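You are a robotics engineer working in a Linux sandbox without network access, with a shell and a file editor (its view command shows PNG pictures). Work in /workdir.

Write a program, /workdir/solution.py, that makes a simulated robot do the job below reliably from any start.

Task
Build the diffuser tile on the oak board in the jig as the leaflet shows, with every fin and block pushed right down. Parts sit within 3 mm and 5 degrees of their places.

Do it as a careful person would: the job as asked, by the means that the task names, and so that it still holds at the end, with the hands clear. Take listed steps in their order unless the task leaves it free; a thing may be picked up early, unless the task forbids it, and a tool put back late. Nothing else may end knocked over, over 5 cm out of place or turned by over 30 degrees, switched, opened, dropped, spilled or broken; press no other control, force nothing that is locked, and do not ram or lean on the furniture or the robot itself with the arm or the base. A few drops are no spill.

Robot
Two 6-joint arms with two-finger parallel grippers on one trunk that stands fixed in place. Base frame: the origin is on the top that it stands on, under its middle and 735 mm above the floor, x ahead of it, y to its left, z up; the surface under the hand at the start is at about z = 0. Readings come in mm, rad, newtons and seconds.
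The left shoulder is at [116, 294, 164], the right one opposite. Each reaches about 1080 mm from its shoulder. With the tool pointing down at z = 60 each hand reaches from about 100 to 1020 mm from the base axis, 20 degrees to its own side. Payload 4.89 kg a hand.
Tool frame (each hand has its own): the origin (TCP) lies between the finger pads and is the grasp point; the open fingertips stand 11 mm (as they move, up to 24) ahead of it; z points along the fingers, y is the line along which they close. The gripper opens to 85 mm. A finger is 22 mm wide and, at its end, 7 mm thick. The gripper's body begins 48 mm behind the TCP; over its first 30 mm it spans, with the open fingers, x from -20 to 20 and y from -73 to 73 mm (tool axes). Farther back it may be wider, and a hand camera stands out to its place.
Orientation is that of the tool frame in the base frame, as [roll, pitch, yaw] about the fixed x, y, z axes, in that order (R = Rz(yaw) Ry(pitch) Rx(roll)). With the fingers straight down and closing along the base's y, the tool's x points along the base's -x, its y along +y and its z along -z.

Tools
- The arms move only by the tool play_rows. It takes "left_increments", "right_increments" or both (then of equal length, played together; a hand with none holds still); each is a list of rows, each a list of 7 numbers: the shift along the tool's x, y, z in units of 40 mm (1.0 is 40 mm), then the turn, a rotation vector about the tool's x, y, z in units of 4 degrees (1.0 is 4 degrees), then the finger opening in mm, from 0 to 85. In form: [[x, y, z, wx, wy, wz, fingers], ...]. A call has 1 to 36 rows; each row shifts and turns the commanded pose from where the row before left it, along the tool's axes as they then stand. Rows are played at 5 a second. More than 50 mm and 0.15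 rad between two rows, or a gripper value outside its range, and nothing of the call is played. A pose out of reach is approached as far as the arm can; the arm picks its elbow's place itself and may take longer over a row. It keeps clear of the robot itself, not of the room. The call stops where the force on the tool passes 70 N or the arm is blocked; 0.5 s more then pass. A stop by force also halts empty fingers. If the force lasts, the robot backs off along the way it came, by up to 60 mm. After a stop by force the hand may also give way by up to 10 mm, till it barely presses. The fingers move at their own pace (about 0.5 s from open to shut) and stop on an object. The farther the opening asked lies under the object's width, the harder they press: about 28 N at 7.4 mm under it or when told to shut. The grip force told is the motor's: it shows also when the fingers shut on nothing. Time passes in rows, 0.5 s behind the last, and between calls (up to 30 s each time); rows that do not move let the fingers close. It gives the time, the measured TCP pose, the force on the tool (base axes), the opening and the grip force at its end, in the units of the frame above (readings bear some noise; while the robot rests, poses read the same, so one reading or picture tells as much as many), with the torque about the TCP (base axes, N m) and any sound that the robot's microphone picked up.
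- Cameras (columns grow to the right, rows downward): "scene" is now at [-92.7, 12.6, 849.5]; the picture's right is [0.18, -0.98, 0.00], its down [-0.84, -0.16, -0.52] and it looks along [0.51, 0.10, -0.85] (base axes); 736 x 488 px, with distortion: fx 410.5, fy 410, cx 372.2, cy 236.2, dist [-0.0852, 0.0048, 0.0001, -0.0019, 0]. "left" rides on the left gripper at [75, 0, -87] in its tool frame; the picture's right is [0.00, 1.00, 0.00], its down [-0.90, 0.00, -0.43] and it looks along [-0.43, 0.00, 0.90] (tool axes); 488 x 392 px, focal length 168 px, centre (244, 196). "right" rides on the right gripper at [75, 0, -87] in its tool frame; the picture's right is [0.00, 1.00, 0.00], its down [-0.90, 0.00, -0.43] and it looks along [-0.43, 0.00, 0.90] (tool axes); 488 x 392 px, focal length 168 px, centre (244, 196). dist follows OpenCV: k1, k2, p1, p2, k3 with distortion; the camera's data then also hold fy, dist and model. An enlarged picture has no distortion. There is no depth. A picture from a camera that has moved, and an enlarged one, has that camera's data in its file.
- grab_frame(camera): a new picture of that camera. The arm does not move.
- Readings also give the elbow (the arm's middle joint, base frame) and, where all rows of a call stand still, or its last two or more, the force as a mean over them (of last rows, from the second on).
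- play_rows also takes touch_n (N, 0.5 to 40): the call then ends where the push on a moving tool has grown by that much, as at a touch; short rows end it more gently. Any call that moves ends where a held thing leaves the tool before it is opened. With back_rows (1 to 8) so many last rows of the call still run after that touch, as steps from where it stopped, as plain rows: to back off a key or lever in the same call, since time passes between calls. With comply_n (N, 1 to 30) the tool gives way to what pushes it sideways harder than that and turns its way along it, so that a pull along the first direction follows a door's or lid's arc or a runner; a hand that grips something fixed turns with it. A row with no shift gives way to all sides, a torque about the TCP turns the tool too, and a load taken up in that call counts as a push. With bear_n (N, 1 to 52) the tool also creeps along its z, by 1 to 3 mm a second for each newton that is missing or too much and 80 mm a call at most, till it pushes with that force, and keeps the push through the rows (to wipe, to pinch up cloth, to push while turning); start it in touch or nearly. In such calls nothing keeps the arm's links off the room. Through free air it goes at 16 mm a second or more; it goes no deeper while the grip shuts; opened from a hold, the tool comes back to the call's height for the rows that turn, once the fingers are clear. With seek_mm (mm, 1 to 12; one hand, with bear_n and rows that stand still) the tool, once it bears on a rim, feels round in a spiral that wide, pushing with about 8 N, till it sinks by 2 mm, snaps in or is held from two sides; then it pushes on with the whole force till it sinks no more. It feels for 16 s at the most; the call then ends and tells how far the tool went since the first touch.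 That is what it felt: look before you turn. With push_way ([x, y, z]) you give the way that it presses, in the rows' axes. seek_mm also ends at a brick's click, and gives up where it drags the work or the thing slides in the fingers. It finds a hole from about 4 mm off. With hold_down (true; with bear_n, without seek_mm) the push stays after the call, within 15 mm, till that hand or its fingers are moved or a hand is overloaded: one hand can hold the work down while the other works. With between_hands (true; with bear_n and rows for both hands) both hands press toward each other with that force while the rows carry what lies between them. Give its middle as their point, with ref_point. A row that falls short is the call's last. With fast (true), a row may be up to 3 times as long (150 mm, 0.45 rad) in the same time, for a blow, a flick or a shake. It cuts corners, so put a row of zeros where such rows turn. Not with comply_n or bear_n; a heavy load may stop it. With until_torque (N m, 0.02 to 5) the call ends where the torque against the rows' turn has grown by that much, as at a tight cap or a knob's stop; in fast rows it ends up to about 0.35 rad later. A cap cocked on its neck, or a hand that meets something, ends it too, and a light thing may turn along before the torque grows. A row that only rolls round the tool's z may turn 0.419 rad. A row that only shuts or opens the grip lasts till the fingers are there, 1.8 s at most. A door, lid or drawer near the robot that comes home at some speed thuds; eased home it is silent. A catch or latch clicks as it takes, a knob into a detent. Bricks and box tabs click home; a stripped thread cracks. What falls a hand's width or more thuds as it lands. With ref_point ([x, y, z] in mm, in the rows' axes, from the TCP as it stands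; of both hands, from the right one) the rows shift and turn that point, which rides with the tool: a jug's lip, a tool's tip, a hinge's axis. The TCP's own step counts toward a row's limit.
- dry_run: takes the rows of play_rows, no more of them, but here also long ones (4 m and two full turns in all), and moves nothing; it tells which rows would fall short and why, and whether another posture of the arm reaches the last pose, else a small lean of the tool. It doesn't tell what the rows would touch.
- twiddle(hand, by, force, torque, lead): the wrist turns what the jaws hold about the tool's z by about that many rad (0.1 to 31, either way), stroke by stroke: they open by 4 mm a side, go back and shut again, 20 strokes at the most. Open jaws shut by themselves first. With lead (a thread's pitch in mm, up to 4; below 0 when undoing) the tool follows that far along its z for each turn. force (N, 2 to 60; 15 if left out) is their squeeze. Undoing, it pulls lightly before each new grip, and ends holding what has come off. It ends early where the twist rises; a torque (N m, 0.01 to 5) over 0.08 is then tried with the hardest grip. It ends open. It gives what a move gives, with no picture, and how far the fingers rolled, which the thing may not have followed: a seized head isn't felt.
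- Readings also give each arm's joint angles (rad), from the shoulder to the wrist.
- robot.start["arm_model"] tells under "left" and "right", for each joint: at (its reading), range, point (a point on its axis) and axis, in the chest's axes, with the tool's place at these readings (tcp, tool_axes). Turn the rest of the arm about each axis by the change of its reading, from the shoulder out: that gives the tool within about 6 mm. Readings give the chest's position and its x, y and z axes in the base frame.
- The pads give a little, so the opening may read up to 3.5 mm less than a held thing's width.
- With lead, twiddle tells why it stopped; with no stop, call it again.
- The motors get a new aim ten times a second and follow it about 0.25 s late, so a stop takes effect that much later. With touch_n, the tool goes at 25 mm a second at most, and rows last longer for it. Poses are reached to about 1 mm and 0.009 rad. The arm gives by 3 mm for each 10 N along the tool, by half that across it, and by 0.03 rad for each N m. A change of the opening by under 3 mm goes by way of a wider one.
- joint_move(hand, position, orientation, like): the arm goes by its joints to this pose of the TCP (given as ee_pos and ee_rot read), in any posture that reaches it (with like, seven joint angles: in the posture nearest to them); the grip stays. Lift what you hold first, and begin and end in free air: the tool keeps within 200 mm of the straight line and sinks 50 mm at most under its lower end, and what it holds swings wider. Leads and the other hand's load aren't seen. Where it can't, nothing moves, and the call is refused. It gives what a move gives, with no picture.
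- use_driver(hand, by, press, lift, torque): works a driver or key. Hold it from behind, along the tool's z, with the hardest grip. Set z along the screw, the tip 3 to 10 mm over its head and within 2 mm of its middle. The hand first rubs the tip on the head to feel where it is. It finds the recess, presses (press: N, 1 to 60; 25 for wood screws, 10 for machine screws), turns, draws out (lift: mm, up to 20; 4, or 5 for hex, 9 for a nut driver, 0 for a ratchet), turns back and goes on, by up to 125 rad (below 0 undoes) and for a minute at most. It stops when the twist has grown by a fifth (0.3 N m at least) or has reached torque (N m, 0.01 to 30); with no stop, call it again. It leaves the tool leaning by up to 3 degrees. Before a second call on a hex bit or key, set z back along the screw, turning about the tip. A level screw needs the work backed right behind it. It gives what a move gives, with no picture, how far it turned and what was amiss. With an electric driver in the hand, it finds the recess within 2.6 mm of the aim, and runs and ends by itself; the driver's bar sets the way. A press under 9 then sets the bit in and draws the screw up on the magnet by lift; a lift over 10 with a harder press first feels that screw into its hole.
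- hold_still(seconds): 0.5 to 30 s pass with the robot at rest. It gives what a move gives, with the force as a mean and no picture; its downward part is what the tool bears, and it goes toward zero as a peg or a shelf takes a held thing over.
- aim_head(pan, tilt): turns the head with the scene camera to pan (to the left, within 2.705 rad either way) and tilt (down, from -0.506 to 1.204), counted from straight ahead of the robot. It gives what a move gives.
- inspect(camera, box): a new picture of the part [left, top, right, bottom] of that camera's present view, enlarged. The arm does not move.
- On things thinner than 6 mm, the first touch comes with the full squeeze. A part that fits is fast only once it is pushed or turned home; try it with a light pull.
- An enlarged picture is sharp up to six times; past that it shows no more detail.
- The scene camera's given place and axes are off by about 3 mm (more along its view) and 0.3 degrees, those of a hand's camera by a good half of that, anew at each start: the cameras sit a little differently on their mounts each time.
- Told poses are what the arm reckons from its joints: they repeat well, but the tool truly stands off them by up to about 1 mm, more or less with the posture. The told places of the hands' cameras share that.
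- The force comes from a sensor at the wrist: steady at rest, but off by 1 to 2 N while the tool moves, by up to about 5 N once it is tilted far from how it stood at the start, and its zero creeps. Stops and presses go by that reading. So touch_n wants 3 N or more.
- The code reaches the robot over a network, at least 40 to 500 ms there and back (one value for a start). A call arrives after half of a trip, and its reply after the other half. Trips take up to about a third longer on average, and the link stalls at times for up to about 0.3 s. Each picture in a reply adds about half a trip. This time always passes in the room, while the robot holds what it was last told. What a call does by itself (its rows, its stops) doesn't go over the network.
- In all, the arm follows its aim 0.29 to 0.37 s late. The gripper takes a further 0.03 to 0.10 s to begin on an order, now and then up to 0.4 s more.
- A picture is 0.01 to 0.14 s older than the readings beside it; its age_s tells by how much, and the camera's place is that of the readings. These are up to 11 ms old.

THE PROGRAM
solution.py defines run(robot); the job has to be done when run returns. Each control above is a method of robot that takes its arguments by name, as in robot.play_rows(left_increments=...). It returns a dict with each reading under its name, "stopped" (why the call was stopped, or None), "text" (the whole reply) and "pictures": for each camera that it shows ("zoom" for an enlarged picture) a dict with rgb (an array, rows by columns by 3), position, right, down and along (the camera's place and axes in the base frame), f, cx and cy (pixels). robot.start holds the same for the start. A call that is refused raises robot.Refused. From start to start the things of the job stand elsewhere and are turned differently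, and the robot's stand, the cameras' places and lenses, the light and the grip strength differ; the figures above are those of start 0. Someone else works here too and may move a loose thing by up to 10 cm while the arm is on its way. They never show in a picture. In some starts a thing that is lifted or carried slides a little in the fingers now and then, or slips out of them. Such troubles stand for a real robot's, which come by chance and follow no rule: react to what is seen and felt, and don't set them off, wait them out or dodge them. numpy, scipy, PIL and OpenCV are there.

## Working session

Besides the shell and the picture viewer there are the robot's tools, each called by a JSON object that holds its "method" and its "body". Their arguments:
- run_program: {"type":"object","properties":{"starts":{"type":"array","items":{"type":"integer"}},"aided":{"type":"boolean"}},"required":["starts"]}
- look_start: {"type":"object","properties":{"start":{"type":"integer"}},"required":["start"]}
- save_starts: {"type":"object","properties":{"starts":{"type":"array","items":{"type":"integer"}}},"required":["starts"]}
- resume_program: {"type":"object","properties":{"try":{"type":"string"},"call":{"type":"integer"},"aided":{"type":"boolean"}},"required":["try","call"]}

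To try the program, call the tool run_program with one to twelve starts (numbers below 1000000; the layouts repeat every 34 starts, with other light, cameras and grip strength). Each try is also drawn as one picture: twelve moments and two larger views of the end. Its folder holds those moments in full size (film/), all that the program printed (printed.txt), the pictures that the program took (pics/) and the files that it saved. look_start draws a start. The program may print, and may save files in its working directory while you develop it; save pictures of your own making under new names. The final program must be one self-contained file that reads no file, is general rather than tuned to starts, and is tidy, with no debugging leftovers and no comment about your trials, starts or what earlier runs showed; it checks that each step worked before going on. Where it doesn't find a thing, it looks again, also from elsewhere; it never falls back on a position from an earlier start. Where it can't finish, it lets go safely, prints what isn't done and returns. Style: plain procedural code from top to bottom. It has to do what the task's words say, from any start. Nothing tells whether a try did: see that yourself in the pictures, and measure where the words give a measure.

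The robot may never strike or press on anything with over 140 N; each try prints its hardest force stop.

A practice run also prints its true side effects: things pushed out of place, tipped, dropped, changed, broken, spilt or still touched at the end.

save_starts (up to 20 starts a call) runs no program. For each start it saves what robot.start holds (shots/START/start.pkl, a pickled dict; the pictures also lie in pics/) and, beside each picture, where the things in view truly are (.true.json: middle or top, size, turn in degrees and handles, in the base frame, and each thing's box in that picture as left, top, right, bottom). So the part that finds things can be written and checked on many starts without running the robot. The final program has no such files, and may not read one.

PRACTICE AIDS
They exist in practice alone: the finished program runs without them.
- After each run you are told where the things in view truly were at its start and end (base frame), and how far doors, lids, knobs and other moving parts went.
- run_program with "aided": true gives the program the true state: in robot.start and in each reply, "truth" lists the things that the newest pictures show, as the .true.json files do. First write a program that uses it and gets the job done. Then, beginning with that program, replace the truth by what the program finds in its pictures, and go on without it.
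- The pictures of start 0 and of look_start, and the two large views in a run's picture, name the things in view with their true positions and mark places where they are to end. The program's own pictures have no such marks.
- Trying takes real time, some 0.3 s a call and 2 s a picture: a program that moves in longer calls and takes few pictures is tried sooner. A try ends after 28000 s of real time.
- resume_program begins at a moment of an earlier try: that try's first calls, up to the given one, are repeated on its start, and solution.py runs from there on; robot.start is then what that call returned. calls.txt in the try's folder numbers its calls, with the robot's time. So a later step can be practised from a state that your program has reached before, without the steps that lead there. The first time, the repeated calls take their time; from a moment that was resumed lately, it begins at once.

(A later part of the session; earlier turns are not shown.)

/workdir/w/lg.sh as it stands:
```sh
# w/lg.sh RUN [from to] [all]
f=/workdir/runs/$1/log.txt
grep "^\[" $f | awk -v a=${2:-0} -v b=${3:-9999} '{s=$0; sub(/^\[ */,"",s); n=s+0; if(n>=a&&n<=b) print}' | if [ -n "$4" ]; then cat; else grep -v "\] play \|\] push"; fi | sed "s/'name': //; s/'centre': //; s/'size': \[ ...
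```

```bash
cd /workdir; echo 161; W=200 sh w/lg.sh 020_start161 295 335 | head -12; echo 141; W=180 sh w/lg.sh 020_start141 85 330 | grep -v "look_closely #"
```

```text
161
[297  705.5] fit_part #49 walnut score 0.48 mid [ 471.4 -383.4   22.9] yaw 102 tilt 172 TRUE ([470.0, -384.0, 20.0], 101.0, 0)
[303  718.0] fit_part #52 walnut score 0.56 mid [ 471.6 -383.1   19.3] yaw -79 tilt 4 TRUE ([470.0, -384.0, 20.0], 101.0, 0)
[306  734.9] look_closely PERTURB 2.6
[306  734.9] look_closely #53 r w(469.3,-381.5,0.0,-79.0) err[-0.7  2.5  0. ] -0
[310  743.5] grasp r walnut [167.   6.  40.] (469.3,-381.5,43.9,101.0) tilt 0 open 28.0 gap 19 w 5.9 
[320  766.1] press_home walnut fin 3 done
[322  768.3] look_closely #54 r w(722.4,-271.4,6.0,-79.0) err[ 0.4 -0.4  0. ] 0
[326  777.4] grasp r walnut [167.   6.  40.] (722.4,-271.4,49.9,101.0) tilt 0 open 28.0 gap 5 w 5.9 
[328  781.1] INJECT travel 0.74 at [540.9, -174.8, 143.4] w 0.0
[328  781.1] SETBACK in play the walnut part slipped out of the fingers [('right', '(540.9,-174.8,143.4,89.8)', 0.0)]
[331  788.7] SETBACK in travel no free way []
[332  790.2] SETBACK in travel no free way []
141
[ 87  224.4] fit_part #33 birch score 0.51 mid [747.3 162.1  19. ] yaw -24 tilt 90 TRUE ([747.0, 161.0, 19.0], 155.0, 90)
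[ 93  244.1] grasp l birch [167.   6.  46.] (773.2,187.9,55.9,155.9) tilt 0 open 28.0 gap 9 w 5.9 
[101  259.8] press_home birch fin 1 done
[108  271.6] fit_part #37 birch score 0.52 mid [747.2 161.9  19.1] yaw -25 tilt 90 TRUE ([747.0, 161.0, 19.0], 155.0, 90)
[118  297.6] grasp l birch [167.  46.   6.] (790.1,142.5,37.0,155.4) tilt 1 open 56.0 gap 0 w 45.9 RELAY
[120  300.9] INJECT travel 0.17 at [729.9, 185.7, 113.3] w 0.0
[120  300.9] SETBACK in play the birch part slipped out of the fingers [('left', '(729.9,185.7,113.3,155.5)', 0.0)]
[130  315.1] fit_part #41 birch score 0.59 mid [722.  182.1  18.4] yaw 155 tilt 94 TRUE ([722.0, 181.0, 19.0], 156.0, 90)
[136  338.2] grasp l birch [167.  46.   6.] (679.7,202.2,29.2,155.4) tilt 4 open 68.0 gap 7 w 45.9 RELAY
[141  351.1] set_down l (493.2,255.9,25.4,-139.8)
[147  361.7] fit_part #44 birch score 0.93 mid [530.7 284.6   4. ] yaw -139 tilt 92 TRUE ([531.0, 284.0, 3.0], -139.0, 90)
[153  382.8] SETBACK in play stopped in row 1 (left hand): the force on the tool passed its limit at 70 N (the readings are from after the stop); the commanded pose is now the meas
[161  394.9] fit_part #47 birch score 0.84 mid [627.8 280.7   3.9] yaw 47 tilt 95 TRUE ([628.0, 280.0, 3.0], -133.0, 90)
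[168  412.4] fit_part #50 birch score 0.94 mid [627.9 281.7   3.9] yaw -133 tilt 88 TRUE ([628.0, 280.0, 3.0], -133.0, 90)
[175  435.9] grasp l birch [167.  46.   6.] (660.3,315.9,22.1,-132.8) tilt 0 open 68.0 gap 8 w 45.9 RELAY
[182  456.3] hand_over from left true-held [ 1.1  0.  -0.5] tilt 45 z[337.0, 374.0]
[189  479.8] set_down r (439.0,316.0,49.9,151.4)
[193  489.9] look_closely PERTURB 2.1
[197  499.6] grasp l birch [167.   6.  46.] (436.5,318.1,49.9,151.4) tilt 0 open 28.0 gap 25 w 5.9 
[207  518.0] press_home birch fin 2 done
[214  530.8] grasp l birch [167.   6.  46.] (727.5,86.1,55.9,155.1) tilt 0 open 28.0 gap 3 w 5.9 
[218  537.5] INJECT travel 0.47 at [530.0, 99.8, 78.1] w 5.9
[218  537.5] SETBACK in play injected drop [('left', '(530.0,99.8,78.1,-180.0)', 5.9)]
[225  551.7] set_down l (529.1,286.2,49.9,-180.0)
[232  562.1] fit_part #55 birch score 0.52 mid [532.  284.7  23. ] yaw 180 tilt 1 TRUE ([532.0, 284.0, 23.0], 180.0, 0)
[238  582.0] grasp l birch [167.   6.  46.] (531.8,284.4,49.9,179.8) tilt 0 open 28.0 gap 25 w 5.9 
[246  597.0] press_home birch fin 3 done
[253  609.8] grasp l birch [167.   6.  46.] (739.6,112.6,55.9,155.1) tilt 0 open 28.0 gap 11 w 5.9 
[262  625.2] press_home birch fin 4 done
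[269  639.5] grasp l walnut [167.   6.  40.] (387.2,139.7,49.9,93.2) tilt 0 open 28.0 gap 5 w 5.9 
[271  642.7] INJECT travel 0.22 at [457.2, 117.0, 133.7] w 0.0
[271  642.7] SETBACK in play the walnut part slipped out of the fingers [('left', '(457.2,117.0,133.7,92.1)', 0.0)]
[280  655.1] fit_part #61 walnut score 0.62 mid [403.6 129.7  14.1] yaw 93 tilt 55 TRUE ([404.0, 129.0, 14.0], -87.0, 50)
[286  673.9] fit_part #64 walnut score 0.63 mid [404.5 129.3  14.6] yaw -87 tilt 47 TRUE ([404.0, 129.0, 14.0], -87.0, 50)
[286  673.9] drag walnut to [404.5 129.3  14.6] TRUE {'walnut fin', [404.0, 129.0, 14.0], 'yaw': -87.0, 'tilt': 50, [-1.0, 30.0]}
[292  693.7] fit_part #67 walnut score 0.65 mid [404.5 130.1  13.3] yaw -87 tilt 49 TRUE ([404.0, 129.0, 14.0], -87.0, 50)
[292  693.7] drag walnut to [404.5 130.1  13.3] TRUE {'walnut fin', [404.0, 129.0, 14.0], 'yaw': -87.0, 'tilt': 50, [-1.0, 30.0]}
[299  714.1] fit_part #70 walnut score 0.63 mid [404.8 129.8  12.4] yaw 93 tilt 49 TRUE ([404.0, 129.0, 14.0], -87.0, 50)
[299  714.1] drag walnut to [404.8 129.8  12.4] TRUE {'walnut fin', [404.0, 129.0, 14.0], 'yaw': -87.0, 'tilt': 50, [-1.0, 30.0]}
[306  733.1] fit_part #73 walnut score 0.65 mid [404.6 129.3  13.4] yaw 93 tilt 48 TRUE ([404.0, 129.0, 14.0], -87.0, 50)
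[306  733.1] drag walnut to [404.6 129.3  13.4] TRUE {'walnut fin', [404.0, 129.0, 14.0], 'yaw': -87.0, 'tilt': 50, [-1.0, 30.0]}
[313  752.0] fit_part #76 walnut score 0.63 mid [404.4 129.4  14.1] yaw -87 tilt 49 TRUE ([404.0, 129.0, 14.0], -87.0, 50)
[315  763.2] look_closely PERTURB -1.9
[319  772.9] grasp l walnut [167.   6.  40.] (351.5,135.8,49.9,93.1) tilt 0 open 28.0 gap 5 w 5.9 
```

```bash
cd /workdir; echo 148; n=$(grep -n "birch fin 4 done" runs/020_start148/log.txt | cut -d: -f1); tail -n +$n runs/020_start148/log.txt | head -36 | cut -c1-180; echo 169;  W=180 sh w/lg.sh 020_start169 440 520 | grep -v "look_closely #"
```

```text
148
[123  257.8] press_home birch fin 4 done
[125  261.3] look_closely PERTURB 2.2
[125  261.3] look_closely #23 l w(387.1,86.5,6.0,-96.4) err[0.1 2.5 0. ] -0
[129  270.2] play l (387.1,86.5,129.9,83.6)  true-held [-2.8  0.1  0.8] tilt 0 z[86.0, 126.0]
[129  270.2] grasp l walnut [167.   6.  40.] (387.1,86.5,49.9,83.6) tilt 0 open 28.0 gap 5 w 6.0 
[130  272.3] play l (600.5,74.9,143.4,89.9)  true-held [-2.1 -0.2  0.3] tilt 0 z[100.0, 140.0]
[131  273.2] play l (600.5,74.9,117.4,89.9)  true-held [-1.9 -0.4  1.1] tilt 0 z[73.0, 114.0]
[132  277.6] play l (601.1,74.6,73.4,89.9) touch true-held [-1.8 -0.3  0.5] tilt 6 z[20.0, 78.0]
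[133  279.2] play l (601.2,74.1,71.9,90.0) touch true-held [-1.4 -0.2 -0. ] tilt 7 z[18.0, 78.0]
[134  280.6] play l (601.1,74.2,71.8,90.0) touch true-held [-1.4 -0.3 -0.1] tilt 7 z[18.0, 78.0]
[134  280.6] push left 12.4 f [ 0.4 -1.8  1.9]
[139  287.9] push tips 12.0 at 12
[141  291.4] push tips 11.9 at 25
[143  294.7] push tips 11.0 at 38
[144  295.8] SETBACK in press_home the walnut fin 1 is not right down [('left', '(599.7,75.2,114.7,90.0)', 0.0)]
[152  307.4] fit_part #26 walnut score 0.22 mid [600.3  72.6  48.5] yaw -90 tilt 7 TRUE ([600.0, 72.0, 48.0], -90.0, 7)
[158  323.4] fit_part #29 walnut score 0.33 mid [529.4  48.7  37.2] yaw -0 tilt 179 TRUE ([600.0, 72.0, 48.0], -90.0, 7)
[164  336.9] fit_part #32 walnut score 0.33 mid [530.5  48.7  38.5] yaw -0 tilt 178 TRUE ([600.0, 72.0, 48.0], -90.0, 7)
[164  336.9] drag walnut to [530.5  48.7  38.5] TRUE {'name': 'walnut fin', 'centre': [600.0, 72.0, 48.0], 'size': [167.0, 6.0, 40.0], 'yaw': -90.0, 'tilt': 7, 'foot_top_z': [18.0,
[170  350.9] fit_part #35 walnut score 0.32 mid [530.8  49.   37.2] yaw 180 tilt 178 TRUE ([600.0, 72.0, 48.0], -90.0, 7)
[170  350.9] drag walnut to [530.8  49.   37.2] TRUE {'name': 'walnut fin', 'centre': [600.0, 72.0, 48.0], 'size': [167.0, 6.0, 40.0], 'yaw': -90.0, 'tilt': 7, 'foot_top_z': [18.0,
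[177  370.4] fit_part #38 walnut score 0.35 mid [530.7  96.3  37.9] yaw -0 tilt 179 TRUE ([600.0, 72.0, 48.0], -90.0, 7)
[177  370.4] drag walnut to [530.7  96.3  37.9] TRUE {'name': 'walnut fin', 'centre': [600.0, 72.0, 48.0], 'size': [167.0, 6.0, 40.0], 'yaw': -90.0, 'tilt': 7, 'foot_top_z': [18.0,
[184  387.4] fit_part #41 walnut score 0.35 mid [530.8  47.6  36.7] yaw 0 tilt 177 TRUE ([600.0, 72.0, 48.0], -90.0, 7)
[184  387.4] drag walnut to [530.8  47.6  36.7] TRUE {'name': 'walnut fin', 'centre': [600.0, 72.0, 48.0], 'size': [167.0, 6.0, 40.0], 'yaw': -90.0, 'tilt': 7, 'foot_top_z': [18.0,
[190  401.3] fit_part #44 walnut score 0.35 mid [529.9  49.2  38.1] yaw 180 tilt 177 TRUE ([600.0, 72.0, 48.0], -90.0, 7)
[193  411.7] look_closely #45 l w(351.3,88.2,6.0,-96.4) err[0.3 0.2 0. ] -0
[197  420.6] play l (351.3,88.2,129.9,83.6)  true-held [ 0.3  0.4 -0.3] tilt 0 z[86.0, 126.0]
[197  420.6] grasp l walnut [167.   6.  40.] (351.3,88.2,49.9,83.6) tilt 0 open 28.0 gap 5 w 6.0 
[198  422.8] play l (600.5,74.9,143.4,89.9)  true-held [ 1.2 -0.2 -0.9] tilt 0 z[100.0, 140.0]
[199  423.7] play l (600.5,74.9,117.4,89.9)  true-held [ 0.8  0.4 -0.7] tilt 1 z[74.0, 118.0]
[200  424.6] play l (600.5,74.9,117.4,89.9)  true-held [ 1.1 -0.3 -1. ] tilt 2 z[71.0, 118.0]
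[201  426.4] play l (601.2,74.0,112.1,89.8) touch true-held [ 1.  -0.3 -0.8] tilt 7 z[59.0, 118.0]
[202  427.9] play l (601.1,74.3,112.0,89.7) touch true-held [ 0.7 -0.1 -0.9] tilt 7 z[59.0, 118.0]
[202  427.9] push left 52.6 f [ 0.5 -2.4  3. ]
[203  445.2] play l (602.2,74.5,111.7,91.0)  true-held [ 0.6 -0.2 -0.2] tilt 7 z[58.0, 118.0] SEEK the left tool went since the first touch: [0.8, 0.1, -0.1]
169
[442  941.5] grasp l yellow [40. 40. 26.] (986.6,167.9,30.5,-174.3) tilt 30 open 70.0 gap 12 w 40.0 RELAY
[448  954.5] set_down l (780.0,200.8,30.5,161.2)
[450  956.9] look_closely PERTURB -3.2
[454  965.7] grasp l yellow [40. 40. 26.] (794.4,195.7,33.5,161.9) tilt 0 open 62.0 gap 14 w 40.0 
[458  973.1] INJECT down 0.72 at [533.1, 122.0, 107.3] w 0.0
[458  973.1] SETBACK in play the yellow part slipped out of the fingers [('left', '(533.1,122.0,107.3,90.0)', 0.0)]
[470  996.8] SETBACK in press_home the yellow block of the front row is not right down [('left', '(533.0,122.2,130.0,90.3)', 0.0)]
[479 1011.4] fit_part #62 yellow score 0.36 mid [533.1 115.4  37.9] yaw 134 tilt 92 TRUE ([533.0, 115.0, 38.0], -91.0, 90)
[483 1031.5] SETBACK in grasp the fingers did not close on the yellow part [('left', '(534.0,123.9,57.7,90.7)', 52.4)]
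[491 1045.6] fit_part #65 yellow score 0.38 mid [533.  118.1  36.4] yaw -80 tilt 81 TRUE ([533.0, 115.0, 38.0], -91.0, 90)
[495 1073.8] SETBACK in grasp the fingers did not close on the yellow part [('left', '(533.5,124.3,57.1,91.5)', 52.4)]
[504 1090.2] fit_part #68 yellow score 0.36 mid [533.3 114.6  38.2] yaw -2 tilt 91 TRUE ([533.0, 115.0, 38.0], -90.0, 90)
[510 1103.1] fit_part #71 yellow score 0.32 mid [531.6 114.   37.8] yaw 1 tilt 89 TRUE ([533.0, 115.0, 38.0], -90.0, 90)
[516 1120.6] fit_part #74 yellow score 0.45 mid [535.2 114.6  40.4] yaw 179 tilt 91 TRUE ([533.0, 115.0, 38.0], -90.0, 90)
[520 1143.9] SETBACK in grasp the fingers did not close on the yellow part [('left', '(533.9,123.4,60.0,86.8)', 52.9)]
```

```bash
cd /workdir; W=180 sh w/lg.sh 020_start169 454 470 all; for r in 020_start139 020_start151 020_start177 020_start161 020_start169; do echo $r; grep -B9 -A3 "does not go in\|not right down" runs/$r/log.txt | grep "PERTURB\|push\|SEEK\|SETBACK\|fit_part\|INJECT\|rub" | cut -c1-230 | head -14; done; grep -h -B4 -A2 "\] rub" runs/020*/log.txt | grep "push\|rub" | cut -c1-100 | head -30
```

```text
[454  965.7] play l (794.4,195.7,113.5,161.9)  true-held [3.8 0.2 0.3] tilt 0 z[80.0, 106.0]
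[454  965.7] grasp l yellow [40. 40. 26.] (794.4,195.7,33.5,161.9) tilt 0 open 62.0 gap 14 w 40.0 
[455  968.8] play l (532.8,122.0,133.1,90.1)  true-held [4.2 0.5 0.8] tilt 0 z[99.0, 125.0]
[456  969.8] play l (532.8,122.0,133.1,90.1)  true-held [3.7 0.4 0.4] tilt 0 z[99.0, 125.0]
[458  973.1] INJECT down 0.72 at [533.1, 122.0, 107.3] w 0.0
[458  973.1] SETBACK in play the yellow part slipped out of the fingers [('left', '(533.1,122.0,107.3,90.0)', 0.0)]
[465  988.6] push tips 14.2 at 12
[467  991.9] push tips 14.2 at 25
[469  995.6] push tips 14.3 at 38
[470  996.8] SETBACK in press_home the yellow block of the front row is not right down [('left', '(533.0,122.2,130.0,90.3)', 0.0)]
020_start139
[347  724.9] push left 22.2 f [-1.9 -0.7  0.6]
[352  732.5] push tips 32.0 at 12
[353  733.4] SETBACK in press_home the teal block of the middle row is not right down [('right', '(325.3,-17.3,130.0,179.8)', 0.0)]
[364  745.2] fit_part #51 teal score 0.83 mid [322.6 -16.9  64.6] yaw 90 tilt 138 TRUE ([323.0, -17.0, 67.0], 0.0, 42)
020_start151
[327  739.3] push left 34.3 f [-1.   1.   0.3]
[332  749.2] push tips 16.9 at 12
[335  754.7] push tips 16.2 at 25
[337  758.9] push tips 16.0 at 38
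[338  759.9] SETBACK in press_home the red block of the back row is not right down [('left', '(532.9,28.7,130.0,89.9)', 0.0)]
[350  779.6] fit_part #46 red score 0.77 mid [533.   20.8  70.8] yaw -87 tilt 55 TRUE ([533.0, 21.0, 72.0], -90.0, 56)
020_start177
[128  265.4] push left 23.0 f [-0.1  0.1  1.6]
[129  274.2] play l (551.6,73.7,82.7,-90.2) touch true-held [-3.4  0.3  0.8] tilt 1 z[38.0, 78.0] SEEK the left tool went since the first touch: [-2.0, -0.6, 0.0] / head pan, tilt: [0.585, 1.028] / stopped in row 3 (left hand): it
[129  274.2] SETBACK in insert the walnut fin 2 does not go in [('left', '(551.6,73.7,82.7,-90.2)', 6.0)]
020_start161
[198  460.1] push left 22.4 f [-0.3  0.   1.1]
[199  466.8] play r (444.6,-174.7,82.2,90.2) touch true-held [-4.3 -0.3  0.3] tilt 1 z[38.0, 78.0] SEEK the right tool went since the first touch: [-2.9, 0.1, 0.1] / head pan, tilt: [-0.325, 1.025] / stopped in row 3 (right hand):
[199  466.8] SETBACK in insert the walnut fin 2 does not go in [('right', '(444.6,-174.7,82.2,90.2)', 5.9)]
020_start169
[182  384.2] push left 21.2 f [ 0.7 -0.7  0.8]
[183  401.6] play l (602.1,79.6,81.2,87.8)  true-held [ 3.7  0.4 -0.8] tilt 1 z[38.0, 79.0] SEEK the left tool went since the first touch: [-1.2, 4.4, 0.5] / head pan, tilt: [0.229, 0.944]
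[183  401.6] SETBACK in insert the walnut fin 2 does not go in [('left', '(602.1,79.6,81.2,87.8)', 6.4)]
[458  973.1] INJECT down 0.72 at [533.1, 122.0, 107.3] w 0.0
[458  973.1] SETBACK in play the yellow part slipped out of the fingers [('left', '(533.1,122.0,107.3,90.0)', 0.0)]
[465  988.6] push tips 14.2 at 12
[467  991.9] push tips 14.2 at 25
[469  995.6] push tips 14.3 at 38
[470  996.8] SETBACK in press_home the yellow block of the front row is not right down [('left', '(533.0,122.2,130.0,90.3)', 0.0)]
[479 1011.4] fit_part #62 yellow score 0.36 mid [533.1 115.4  37.9] yaw 134 tilt 92 TRUE ([533.0, 115.0, 38.0], -91.0, 90)
[483 1031.5] SETBACK in grasp the fingers did not close on the yellow part [('left', '(534.0,123.9,57.7,90.7)', 52.4)]
[491 1045.6] fit_part #65 yellow score 0.38 mid [533.  118.1  36.4] yaw -80 tilt 81 TRUE ([533.0, 115.0, 38.0], -91.0, 90)
[114  271.1] push left 4.9 f [1.  1.7 8.1]
[118  278.0] push tips 3.0 at 12
[119  284.8] rub (470.3,-198.6,81.9,-0.2)
[121  287.6] push tips -0.2 at 12
[ 84  195.3] push left 5.2 f [ 0.1 -0.2  1.9]
[ 89  203.5] push tips 3.2 at 12
[ 90  210.3] rub (301.4,31.2,81.2,-89.8)
[ 92  213.1] push tips -0.2 at 12
```

```bash
cd /workdir; wc -l src/*.py; cat src/00_head.py; cat w/dev.py; cat w/build.sh
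```

```text
   85 src/00_head.py
  118 src/10_arm.py
  144 src/20_motion.py
  215 src/30_vision.py
  195 src/40_survey.py
  211 src/45_locate.py
  471 src/50_job.py
 1439 total
"""Builds the diffuser tile: birch fins, walnut fins, then the blocks row by row from the back.

Lengths are in mm and angles in rad. A pose is a 4 x 4 matrix, in the base frame unless it is said otherwise.
The board's own x runs along its grooves to the right, and its y to the back, as the leaflet shows it.
"""
import itertools
from types import SimpleNamespace as Record

import cv2
import numpy as np
from scipy.optimize import least_squares
from scipy.spatial.transform import Rotation

ROWS = {"back": ("teal", "yellow", "red"), "middle": ("yellow", "red", "teal"), "front": ("red", "teal", "yellow")}
SIZE = {"birch": (167, 6, 46), "walnut": (167, 6, 40), "yellow": (40, 40, 26), "teal": (40, 40, 46), "red": (40, 40, 64)}
FINS, BLOCKS = ("birch", "walnut"), ("yellow", "teal", "red")
PITCH, BOARD_TOP, LATTICE_TOP, GROOVE_DEPTH = 47, 18, 58, 6
RACK_PITCH, RACK_FLOOR = 36, 6
# The room: a door stands just beyond the table's left end, at this x of the board; elsewhere an elbow may overhang it.
DOOR, TABLE_BEHIND, ROOM_BEHIND = -672, 190, 340


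class Setback(Exception):
    """A step did not work."""


# ---------------------------------------------------------------- geometry

DOWN = np.diag([-1.0, 1.0, -1.0, 1.0])


def shift(x, y, z):
    pose = np.eye(4)
    pose[:3, 3] = x, y, z
    return pose


def turn(x, y, z):
    pose = np.eye(4)
    pose[:3, :3] = Rotation.from_rotvec([x, y, z]).as_matrix()
    return pose


def raised(pose, by):
    return shift(0, 0, by) @ pose


def spot(x, y, z, yaw):
    return shift(x, y, z) @ turn(0, 0, yaw)


def inverse(pose):
    return np.linalg.inv(pose)


def carry(pose, points):
    return points @ pose[:3, :3].T + pose[:3, 3]


def twist(pose):
    return Rotation.from_matrix(pose[:3, :3]).as_rotvec()


def yaw_of(pose):
    return np.arctan2(pose[1, 0], pose[0, 0])


def distance(a, b):
    return np.linalg.norm(a[:2, 3] - b[:2, 3])


def between(a, b, share):
    step = inverse(a) @ b
    return a @ shift(*share * step[:3, 3]) @ turn(*share * twist(step))


def grid(*axes):
    return np.stack(np.meshgrid(*axes, indexing="ij"), -1).reshape(-1, len(axes)).astype(float)


def box(length, width, height):
    """The corners of a box whose origin is the middle of its underside."""
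    return grid([-length / 2, length / 2], [-width / 2, width / 2], [0, height])




# ======== development logger ========
import pickle, traceback, time, re
np.set_printoptions(precision=1, suppress=True, linewidth=200)
LOG, PICS, LIMIT, INJECT = [], [], 1200, 0.3
def log(job, *a):
    LOG.append(f"[{job.robot.n:3d} {job.reading['time']:6.1f}] " + ' '.join(str(x) for x in a))
class Spy:
    def __init__(s, robot): s.robot = robot; s.start = robot.start; s.Refused = robot.Refused; s.n = 0; s.truth = None; s.pic = None; s.drop = None; s.dice = np.random.default_rng(int(abs(robot.start['left_ee_pos'][0] * 1000 + robot.start['pictures'].get('scene', {'f': 1})['f'] * 100)))
    def __getattr__(s, name):
        def call(**kw):
            s.n += 1
            if s.n > LIMIT: raise RuntimeError('dev call limit')
            if s.drop and name == 'play_rows':
                key, size, phase, share = s.drop; rows = kw.get(key)
                if rows and rows[0][6] > 0: s.drop = None
                elif rows and (phase == 'lift' or (phase == 'travel' and len(rows) > 6 and 'touch_n' not in kw) or (phase == 'down' and len(rows) <= 3 and rows[0][2] > 0.2) or 'touch_n' in kw):
                    k = int(share * len(rows) * (0.3 if 'touch_n' in kw else 1)); s.drop = None; s.n += 1
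                    r = s.robot.play_rows(**{**kw, key: rows[:k] + [rows[k][:6] + [size + 12]] + [[0] * 6 + [size + 12]]})
                    r = dict(s.robot.play_rows(**{key: [[0] * 7] * 3}), stopped='injected drop'); s.truth = r.get('truth', s.truth)
                    LOG.append(f"[{s.n:3d} {r['time']:6.1f}] INJECT {phase} {share:.2f} at {r[key[:-10] + 'ee_pos']} w {r[key[:-10] + 'width']}")
                    return r
            r = getattr(s.robot, name)(**kw); s.truth = r.get('truth', s.truth)
            if r.get('pictures'): s.pic = list(r['pictures'].values())[-1]
            return r
        return call
def xyy(T): return f"({T[0,3]:.1f},{T[1,3]:.1f},{T[2,3]:.1f},{np.degrees(yaw_of(T)):.1f})"
def true_of(job, kind, p):
    c = [t for t in job.robot.truth or [] if kind in t['name']]
    return min(c, key=lambda t: np.linalg.norm(np.array(t['centre']) - p)) if c else None
def held_truth(job, hand):
    load = job.load[hand]
    if not load: return ''
    T = tool_pose(job.reading, hand); k = load.part.kind
    c = carry(T @ load.pose, np.array([0, 0, SIZE[k][2] / 2])); t = true_of(job, k, c)
    return '' if not t else f"true-held {(np.array(t['centre']) - c) @ T[:3,:3]} tilt {t.get('tilt')} z{t['foot_top_z']}"
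def wrap(name, after):
    f = globals()[name]
    def g(job, *a, **kw):
        try: r = f(job, *a, **kw)
        except Setback as e:
            if 'slipped' in str(e): STATES[job.robot.n] = snapshot(job)
            if not hasattr(e, 'told'): e.told = 1; log(job, 'SETBACK in', name, e, [ (h, xyy(job.aim[h]), job.reading[h + '_width']) for h in SIDE if job.aim[h][2,3] < 500])
            raise
        m = after(job, r, *a, **kw)
        if m: log(job, name, m)
        return r
    globals()[name] = g
def _look(job, r, hand, window=None):
    PICS.append(dict(job.robot.pic, rgb=cv2.imencode('.jpg', r.rgb[:, :, ::-1], [1, 96])[1], hand=hand, n=job.robot.n, window=window, mount=job.mount[hand], truth=job.robot.truth, tint=np.median(job.tints[hand] or [np.ones(3)], 0),
        load=job.load[hand] and (job.load[hand].part.kind, job.load[hand].pose), r={k: v for k, v in job.reading.items() if k not in ('pictures', 'text', 'truth', 'arm_model')}))
def parts_report(job, parts):
    o = []
    for p in parts:
        c = carry(p.pose, np.array([0, 0, SIZE[p.kind][2] / 2])); t = true_of(job, p.kind, c); q = 180 if p.kind in FINS else 90
        o.append(p.kind[0] + xyy(p.pose) + (f" err{c - t['centre']} {(np.degrees(yaw_of(p.pose)) - t['yaw'] + q / 2) % q - q / 2:.0f}" if t else ''))
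    return ' | '.join(o)
import zlib, copy
STATES, FITS = {}, []
def snapshot(job):
    j = Record(**{k: v for k, v in vars(job).items() if k not in ('robot', 'views', 'reading')})
    return pickle.dumps(j)
def _grasp(job, r, plan):
    STATES[job.robot.n] = snapshot(job)
    return f"{plan.hand[0]} {plan.part.kind} {plan.size} {xyy(plan.tool)} tilt {np.degrees(np.arccos(min(1,-plan.tool[2,2]))):.0f} open {plan.opening} gap {plan.gap:.0f} w {job.reading[plan.hand + '_width']} {'RELAY' if plan.rest is not None else ''}"
def _survey(job, r):
    STATES['views'] = zlib.compress(pickle.dumps([Record(**{k: v for k, v in vars(w).items() if k != 'rgb'}) for w in job.views]))
    return f"board {xyy(job.board)} leaf {[xyy(l) for l in job.leaflets]} " + ' '.join(p.kind[0] + xyy(p.pose) for p in job.parts[::4][:2] + job.parts[8:])
def _fit(job, r, views, part):
    c = carry(r[0], np.array([0, 0, SIZE[part.kind][2] / 2])); t = true_of(job, part.kind, c)
    FITS.append(dict(state=snapshot(job), index=[k for k, p in enumerate(job.parts) if p is part][0], pics=list(range(len(PICS) - len(views), len(PICS))), pose=r[0], score=r[1], truth=job.robot.truth))
    return f"#{len(PICS)-1} {part.kind} score {r[1]:.2f} mid {c} yaw {np.degrees(yaw_of(r[0])):.0f} tilt {np.degrees(np.arccos(r[0][2,2])):.0f} TRUE {t and (t['centre'], t['yaw'], t['tilt'])}"
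wrap('look', _look)
wrap('play', lambda job, r, hand, tools, **kw: (f"{hand[0]} {xyy(job.aim[hand])} {'touch' if r else ''} {held_truth(job, hand)}" + (' SEEK ' + ' / '.join(l[:150] for l in job.reading['text'].split(chr(10)) if not re.match('(left|right)(_| joints)|chest|time', l)) if 'seek_mm' in kw else '') if job.load[hand] and (job.robot.truth or 'seek_mm' in kw) else None))
def _fingers(job, r, hand, opening):
    s = job.robot; w = job.reading[hand + '_width']
    if INJECT and opening == 0 and w > 3 and not job.load[OTHER[hand]] and s.dice.random() < INJECT * (1 if len(job.fixtures) != getattr(s, 'last', 0) else 0.1):
        s.last = len(job.fixtures); s.drop = (hand + '_increments', float(w), s.dice.choice(['lift', 'travel', 'down', 'push'], p=[.25, .45, .2, .1]), s.dice.random())
wrap('set_fingers', _fingers)
wrap('rub', lambda job, r, hand, along: f"{xyy(job.aim[hand])}")
PERTURB = 0.4
def _perturb(job, r, plan):
    s = job.robot
    for p in job.parts:
        if p.seen_from is job.aim[plan.hand] and getattr(s, 'shifted', 0) != len(job.fixtures) and s.dice.random() < PERTURB:
            d = s.dice.choice([-1, 1]) * s.dice.uniform(1.5, 4); p.pose = shift(*d * job.aim[plan.hand][:3, 0] * (1, 1, 0)) @ p.pose; s.shifted = len(job.fixtures)
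            return f"PERTURB {d:.1f}"
wrap('look_closely', _perturb)
wrap('survey', _survey)
wrap('calibrate', lambda job, r, hand, height: f"{hand} {r} board {xyy(job.boards.get(hand, job.board))} mount {job.mount[hand][:3,3]}")
wrap('look_closely', lambda job, r, plan: f"#{len(PICS)-1} {plan.hand[0]} " + (parts_report(job, [p for p in job.parts if p.seen_from is job.aim[plan.hand]]) or 'NOT SEEN ' + plan.part.kind + xyy(plan.part.pose) + str(true_of(job, plan.part.kind, plan.part.pose[:3,3]))))
wrap('look_for', lambda job, r, kind: f"#{len(PICS)-1} {kind} " + parts_report(job, [p for p in job.parts if p.kind == kind]) + ' TRUE ' + str([(t['centre'], t['yaw'], t['tilt']) for t in job.robot.truth or [] if kind in t['name']]))
wrap('grasp', _grasp)
wrap('fit_part', _fit)
wrap('push', lambda job, r, hand, goal, force: f"left {r:.1f} f {np.array(job.reading[hand + '_ft_force'])}" if job.load[hand] else f"tips {r-3:.1f} at {force}")
wrap('press_home', lambda job, r, hand, step, part: f"{step.name} done")
wrap('set_down', lambda job, r, hand, rest: f"{hand[0]} {xyy(rest)}")
wrap('hand_over', lambda job, r, hand: f"from {hand} {held_truth(job, OTHER[hand])}")
wrap('drag', lambda job, r, part: f"{part.kind} to {middle_of(part)} TRUE {true_of(job, part.kind, middle_of(part))}")
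for _n in ('insert', 'travel', 'free_hands', 'locate', 'work_toward'): wrap(_n, lambda *a, **k: None)
_run = run
def run(robot):
    spy = Spy(robot)
    try: _run(spy)
    except Exception: print(traceback.format_exc()[-900:])
    open('log.txt', 'w').write('\n'.join(LOG) + '\n'); pickle.dump(PICS, open('pics.pkl', 'wb')); pickle.dump((STATES, FITS), open('states.pkl', 'wb'))
    print('calls', spy.n, 'pics', len(PICS), LOG[-1][:12] if LOG else '')
cd /workdir; cat src/*.py > solution.py; if [ "$1" = dev ]; then cat w/dev.py >> solution.py; fi; python3 -c "import solution" && wc -l solution.py
```

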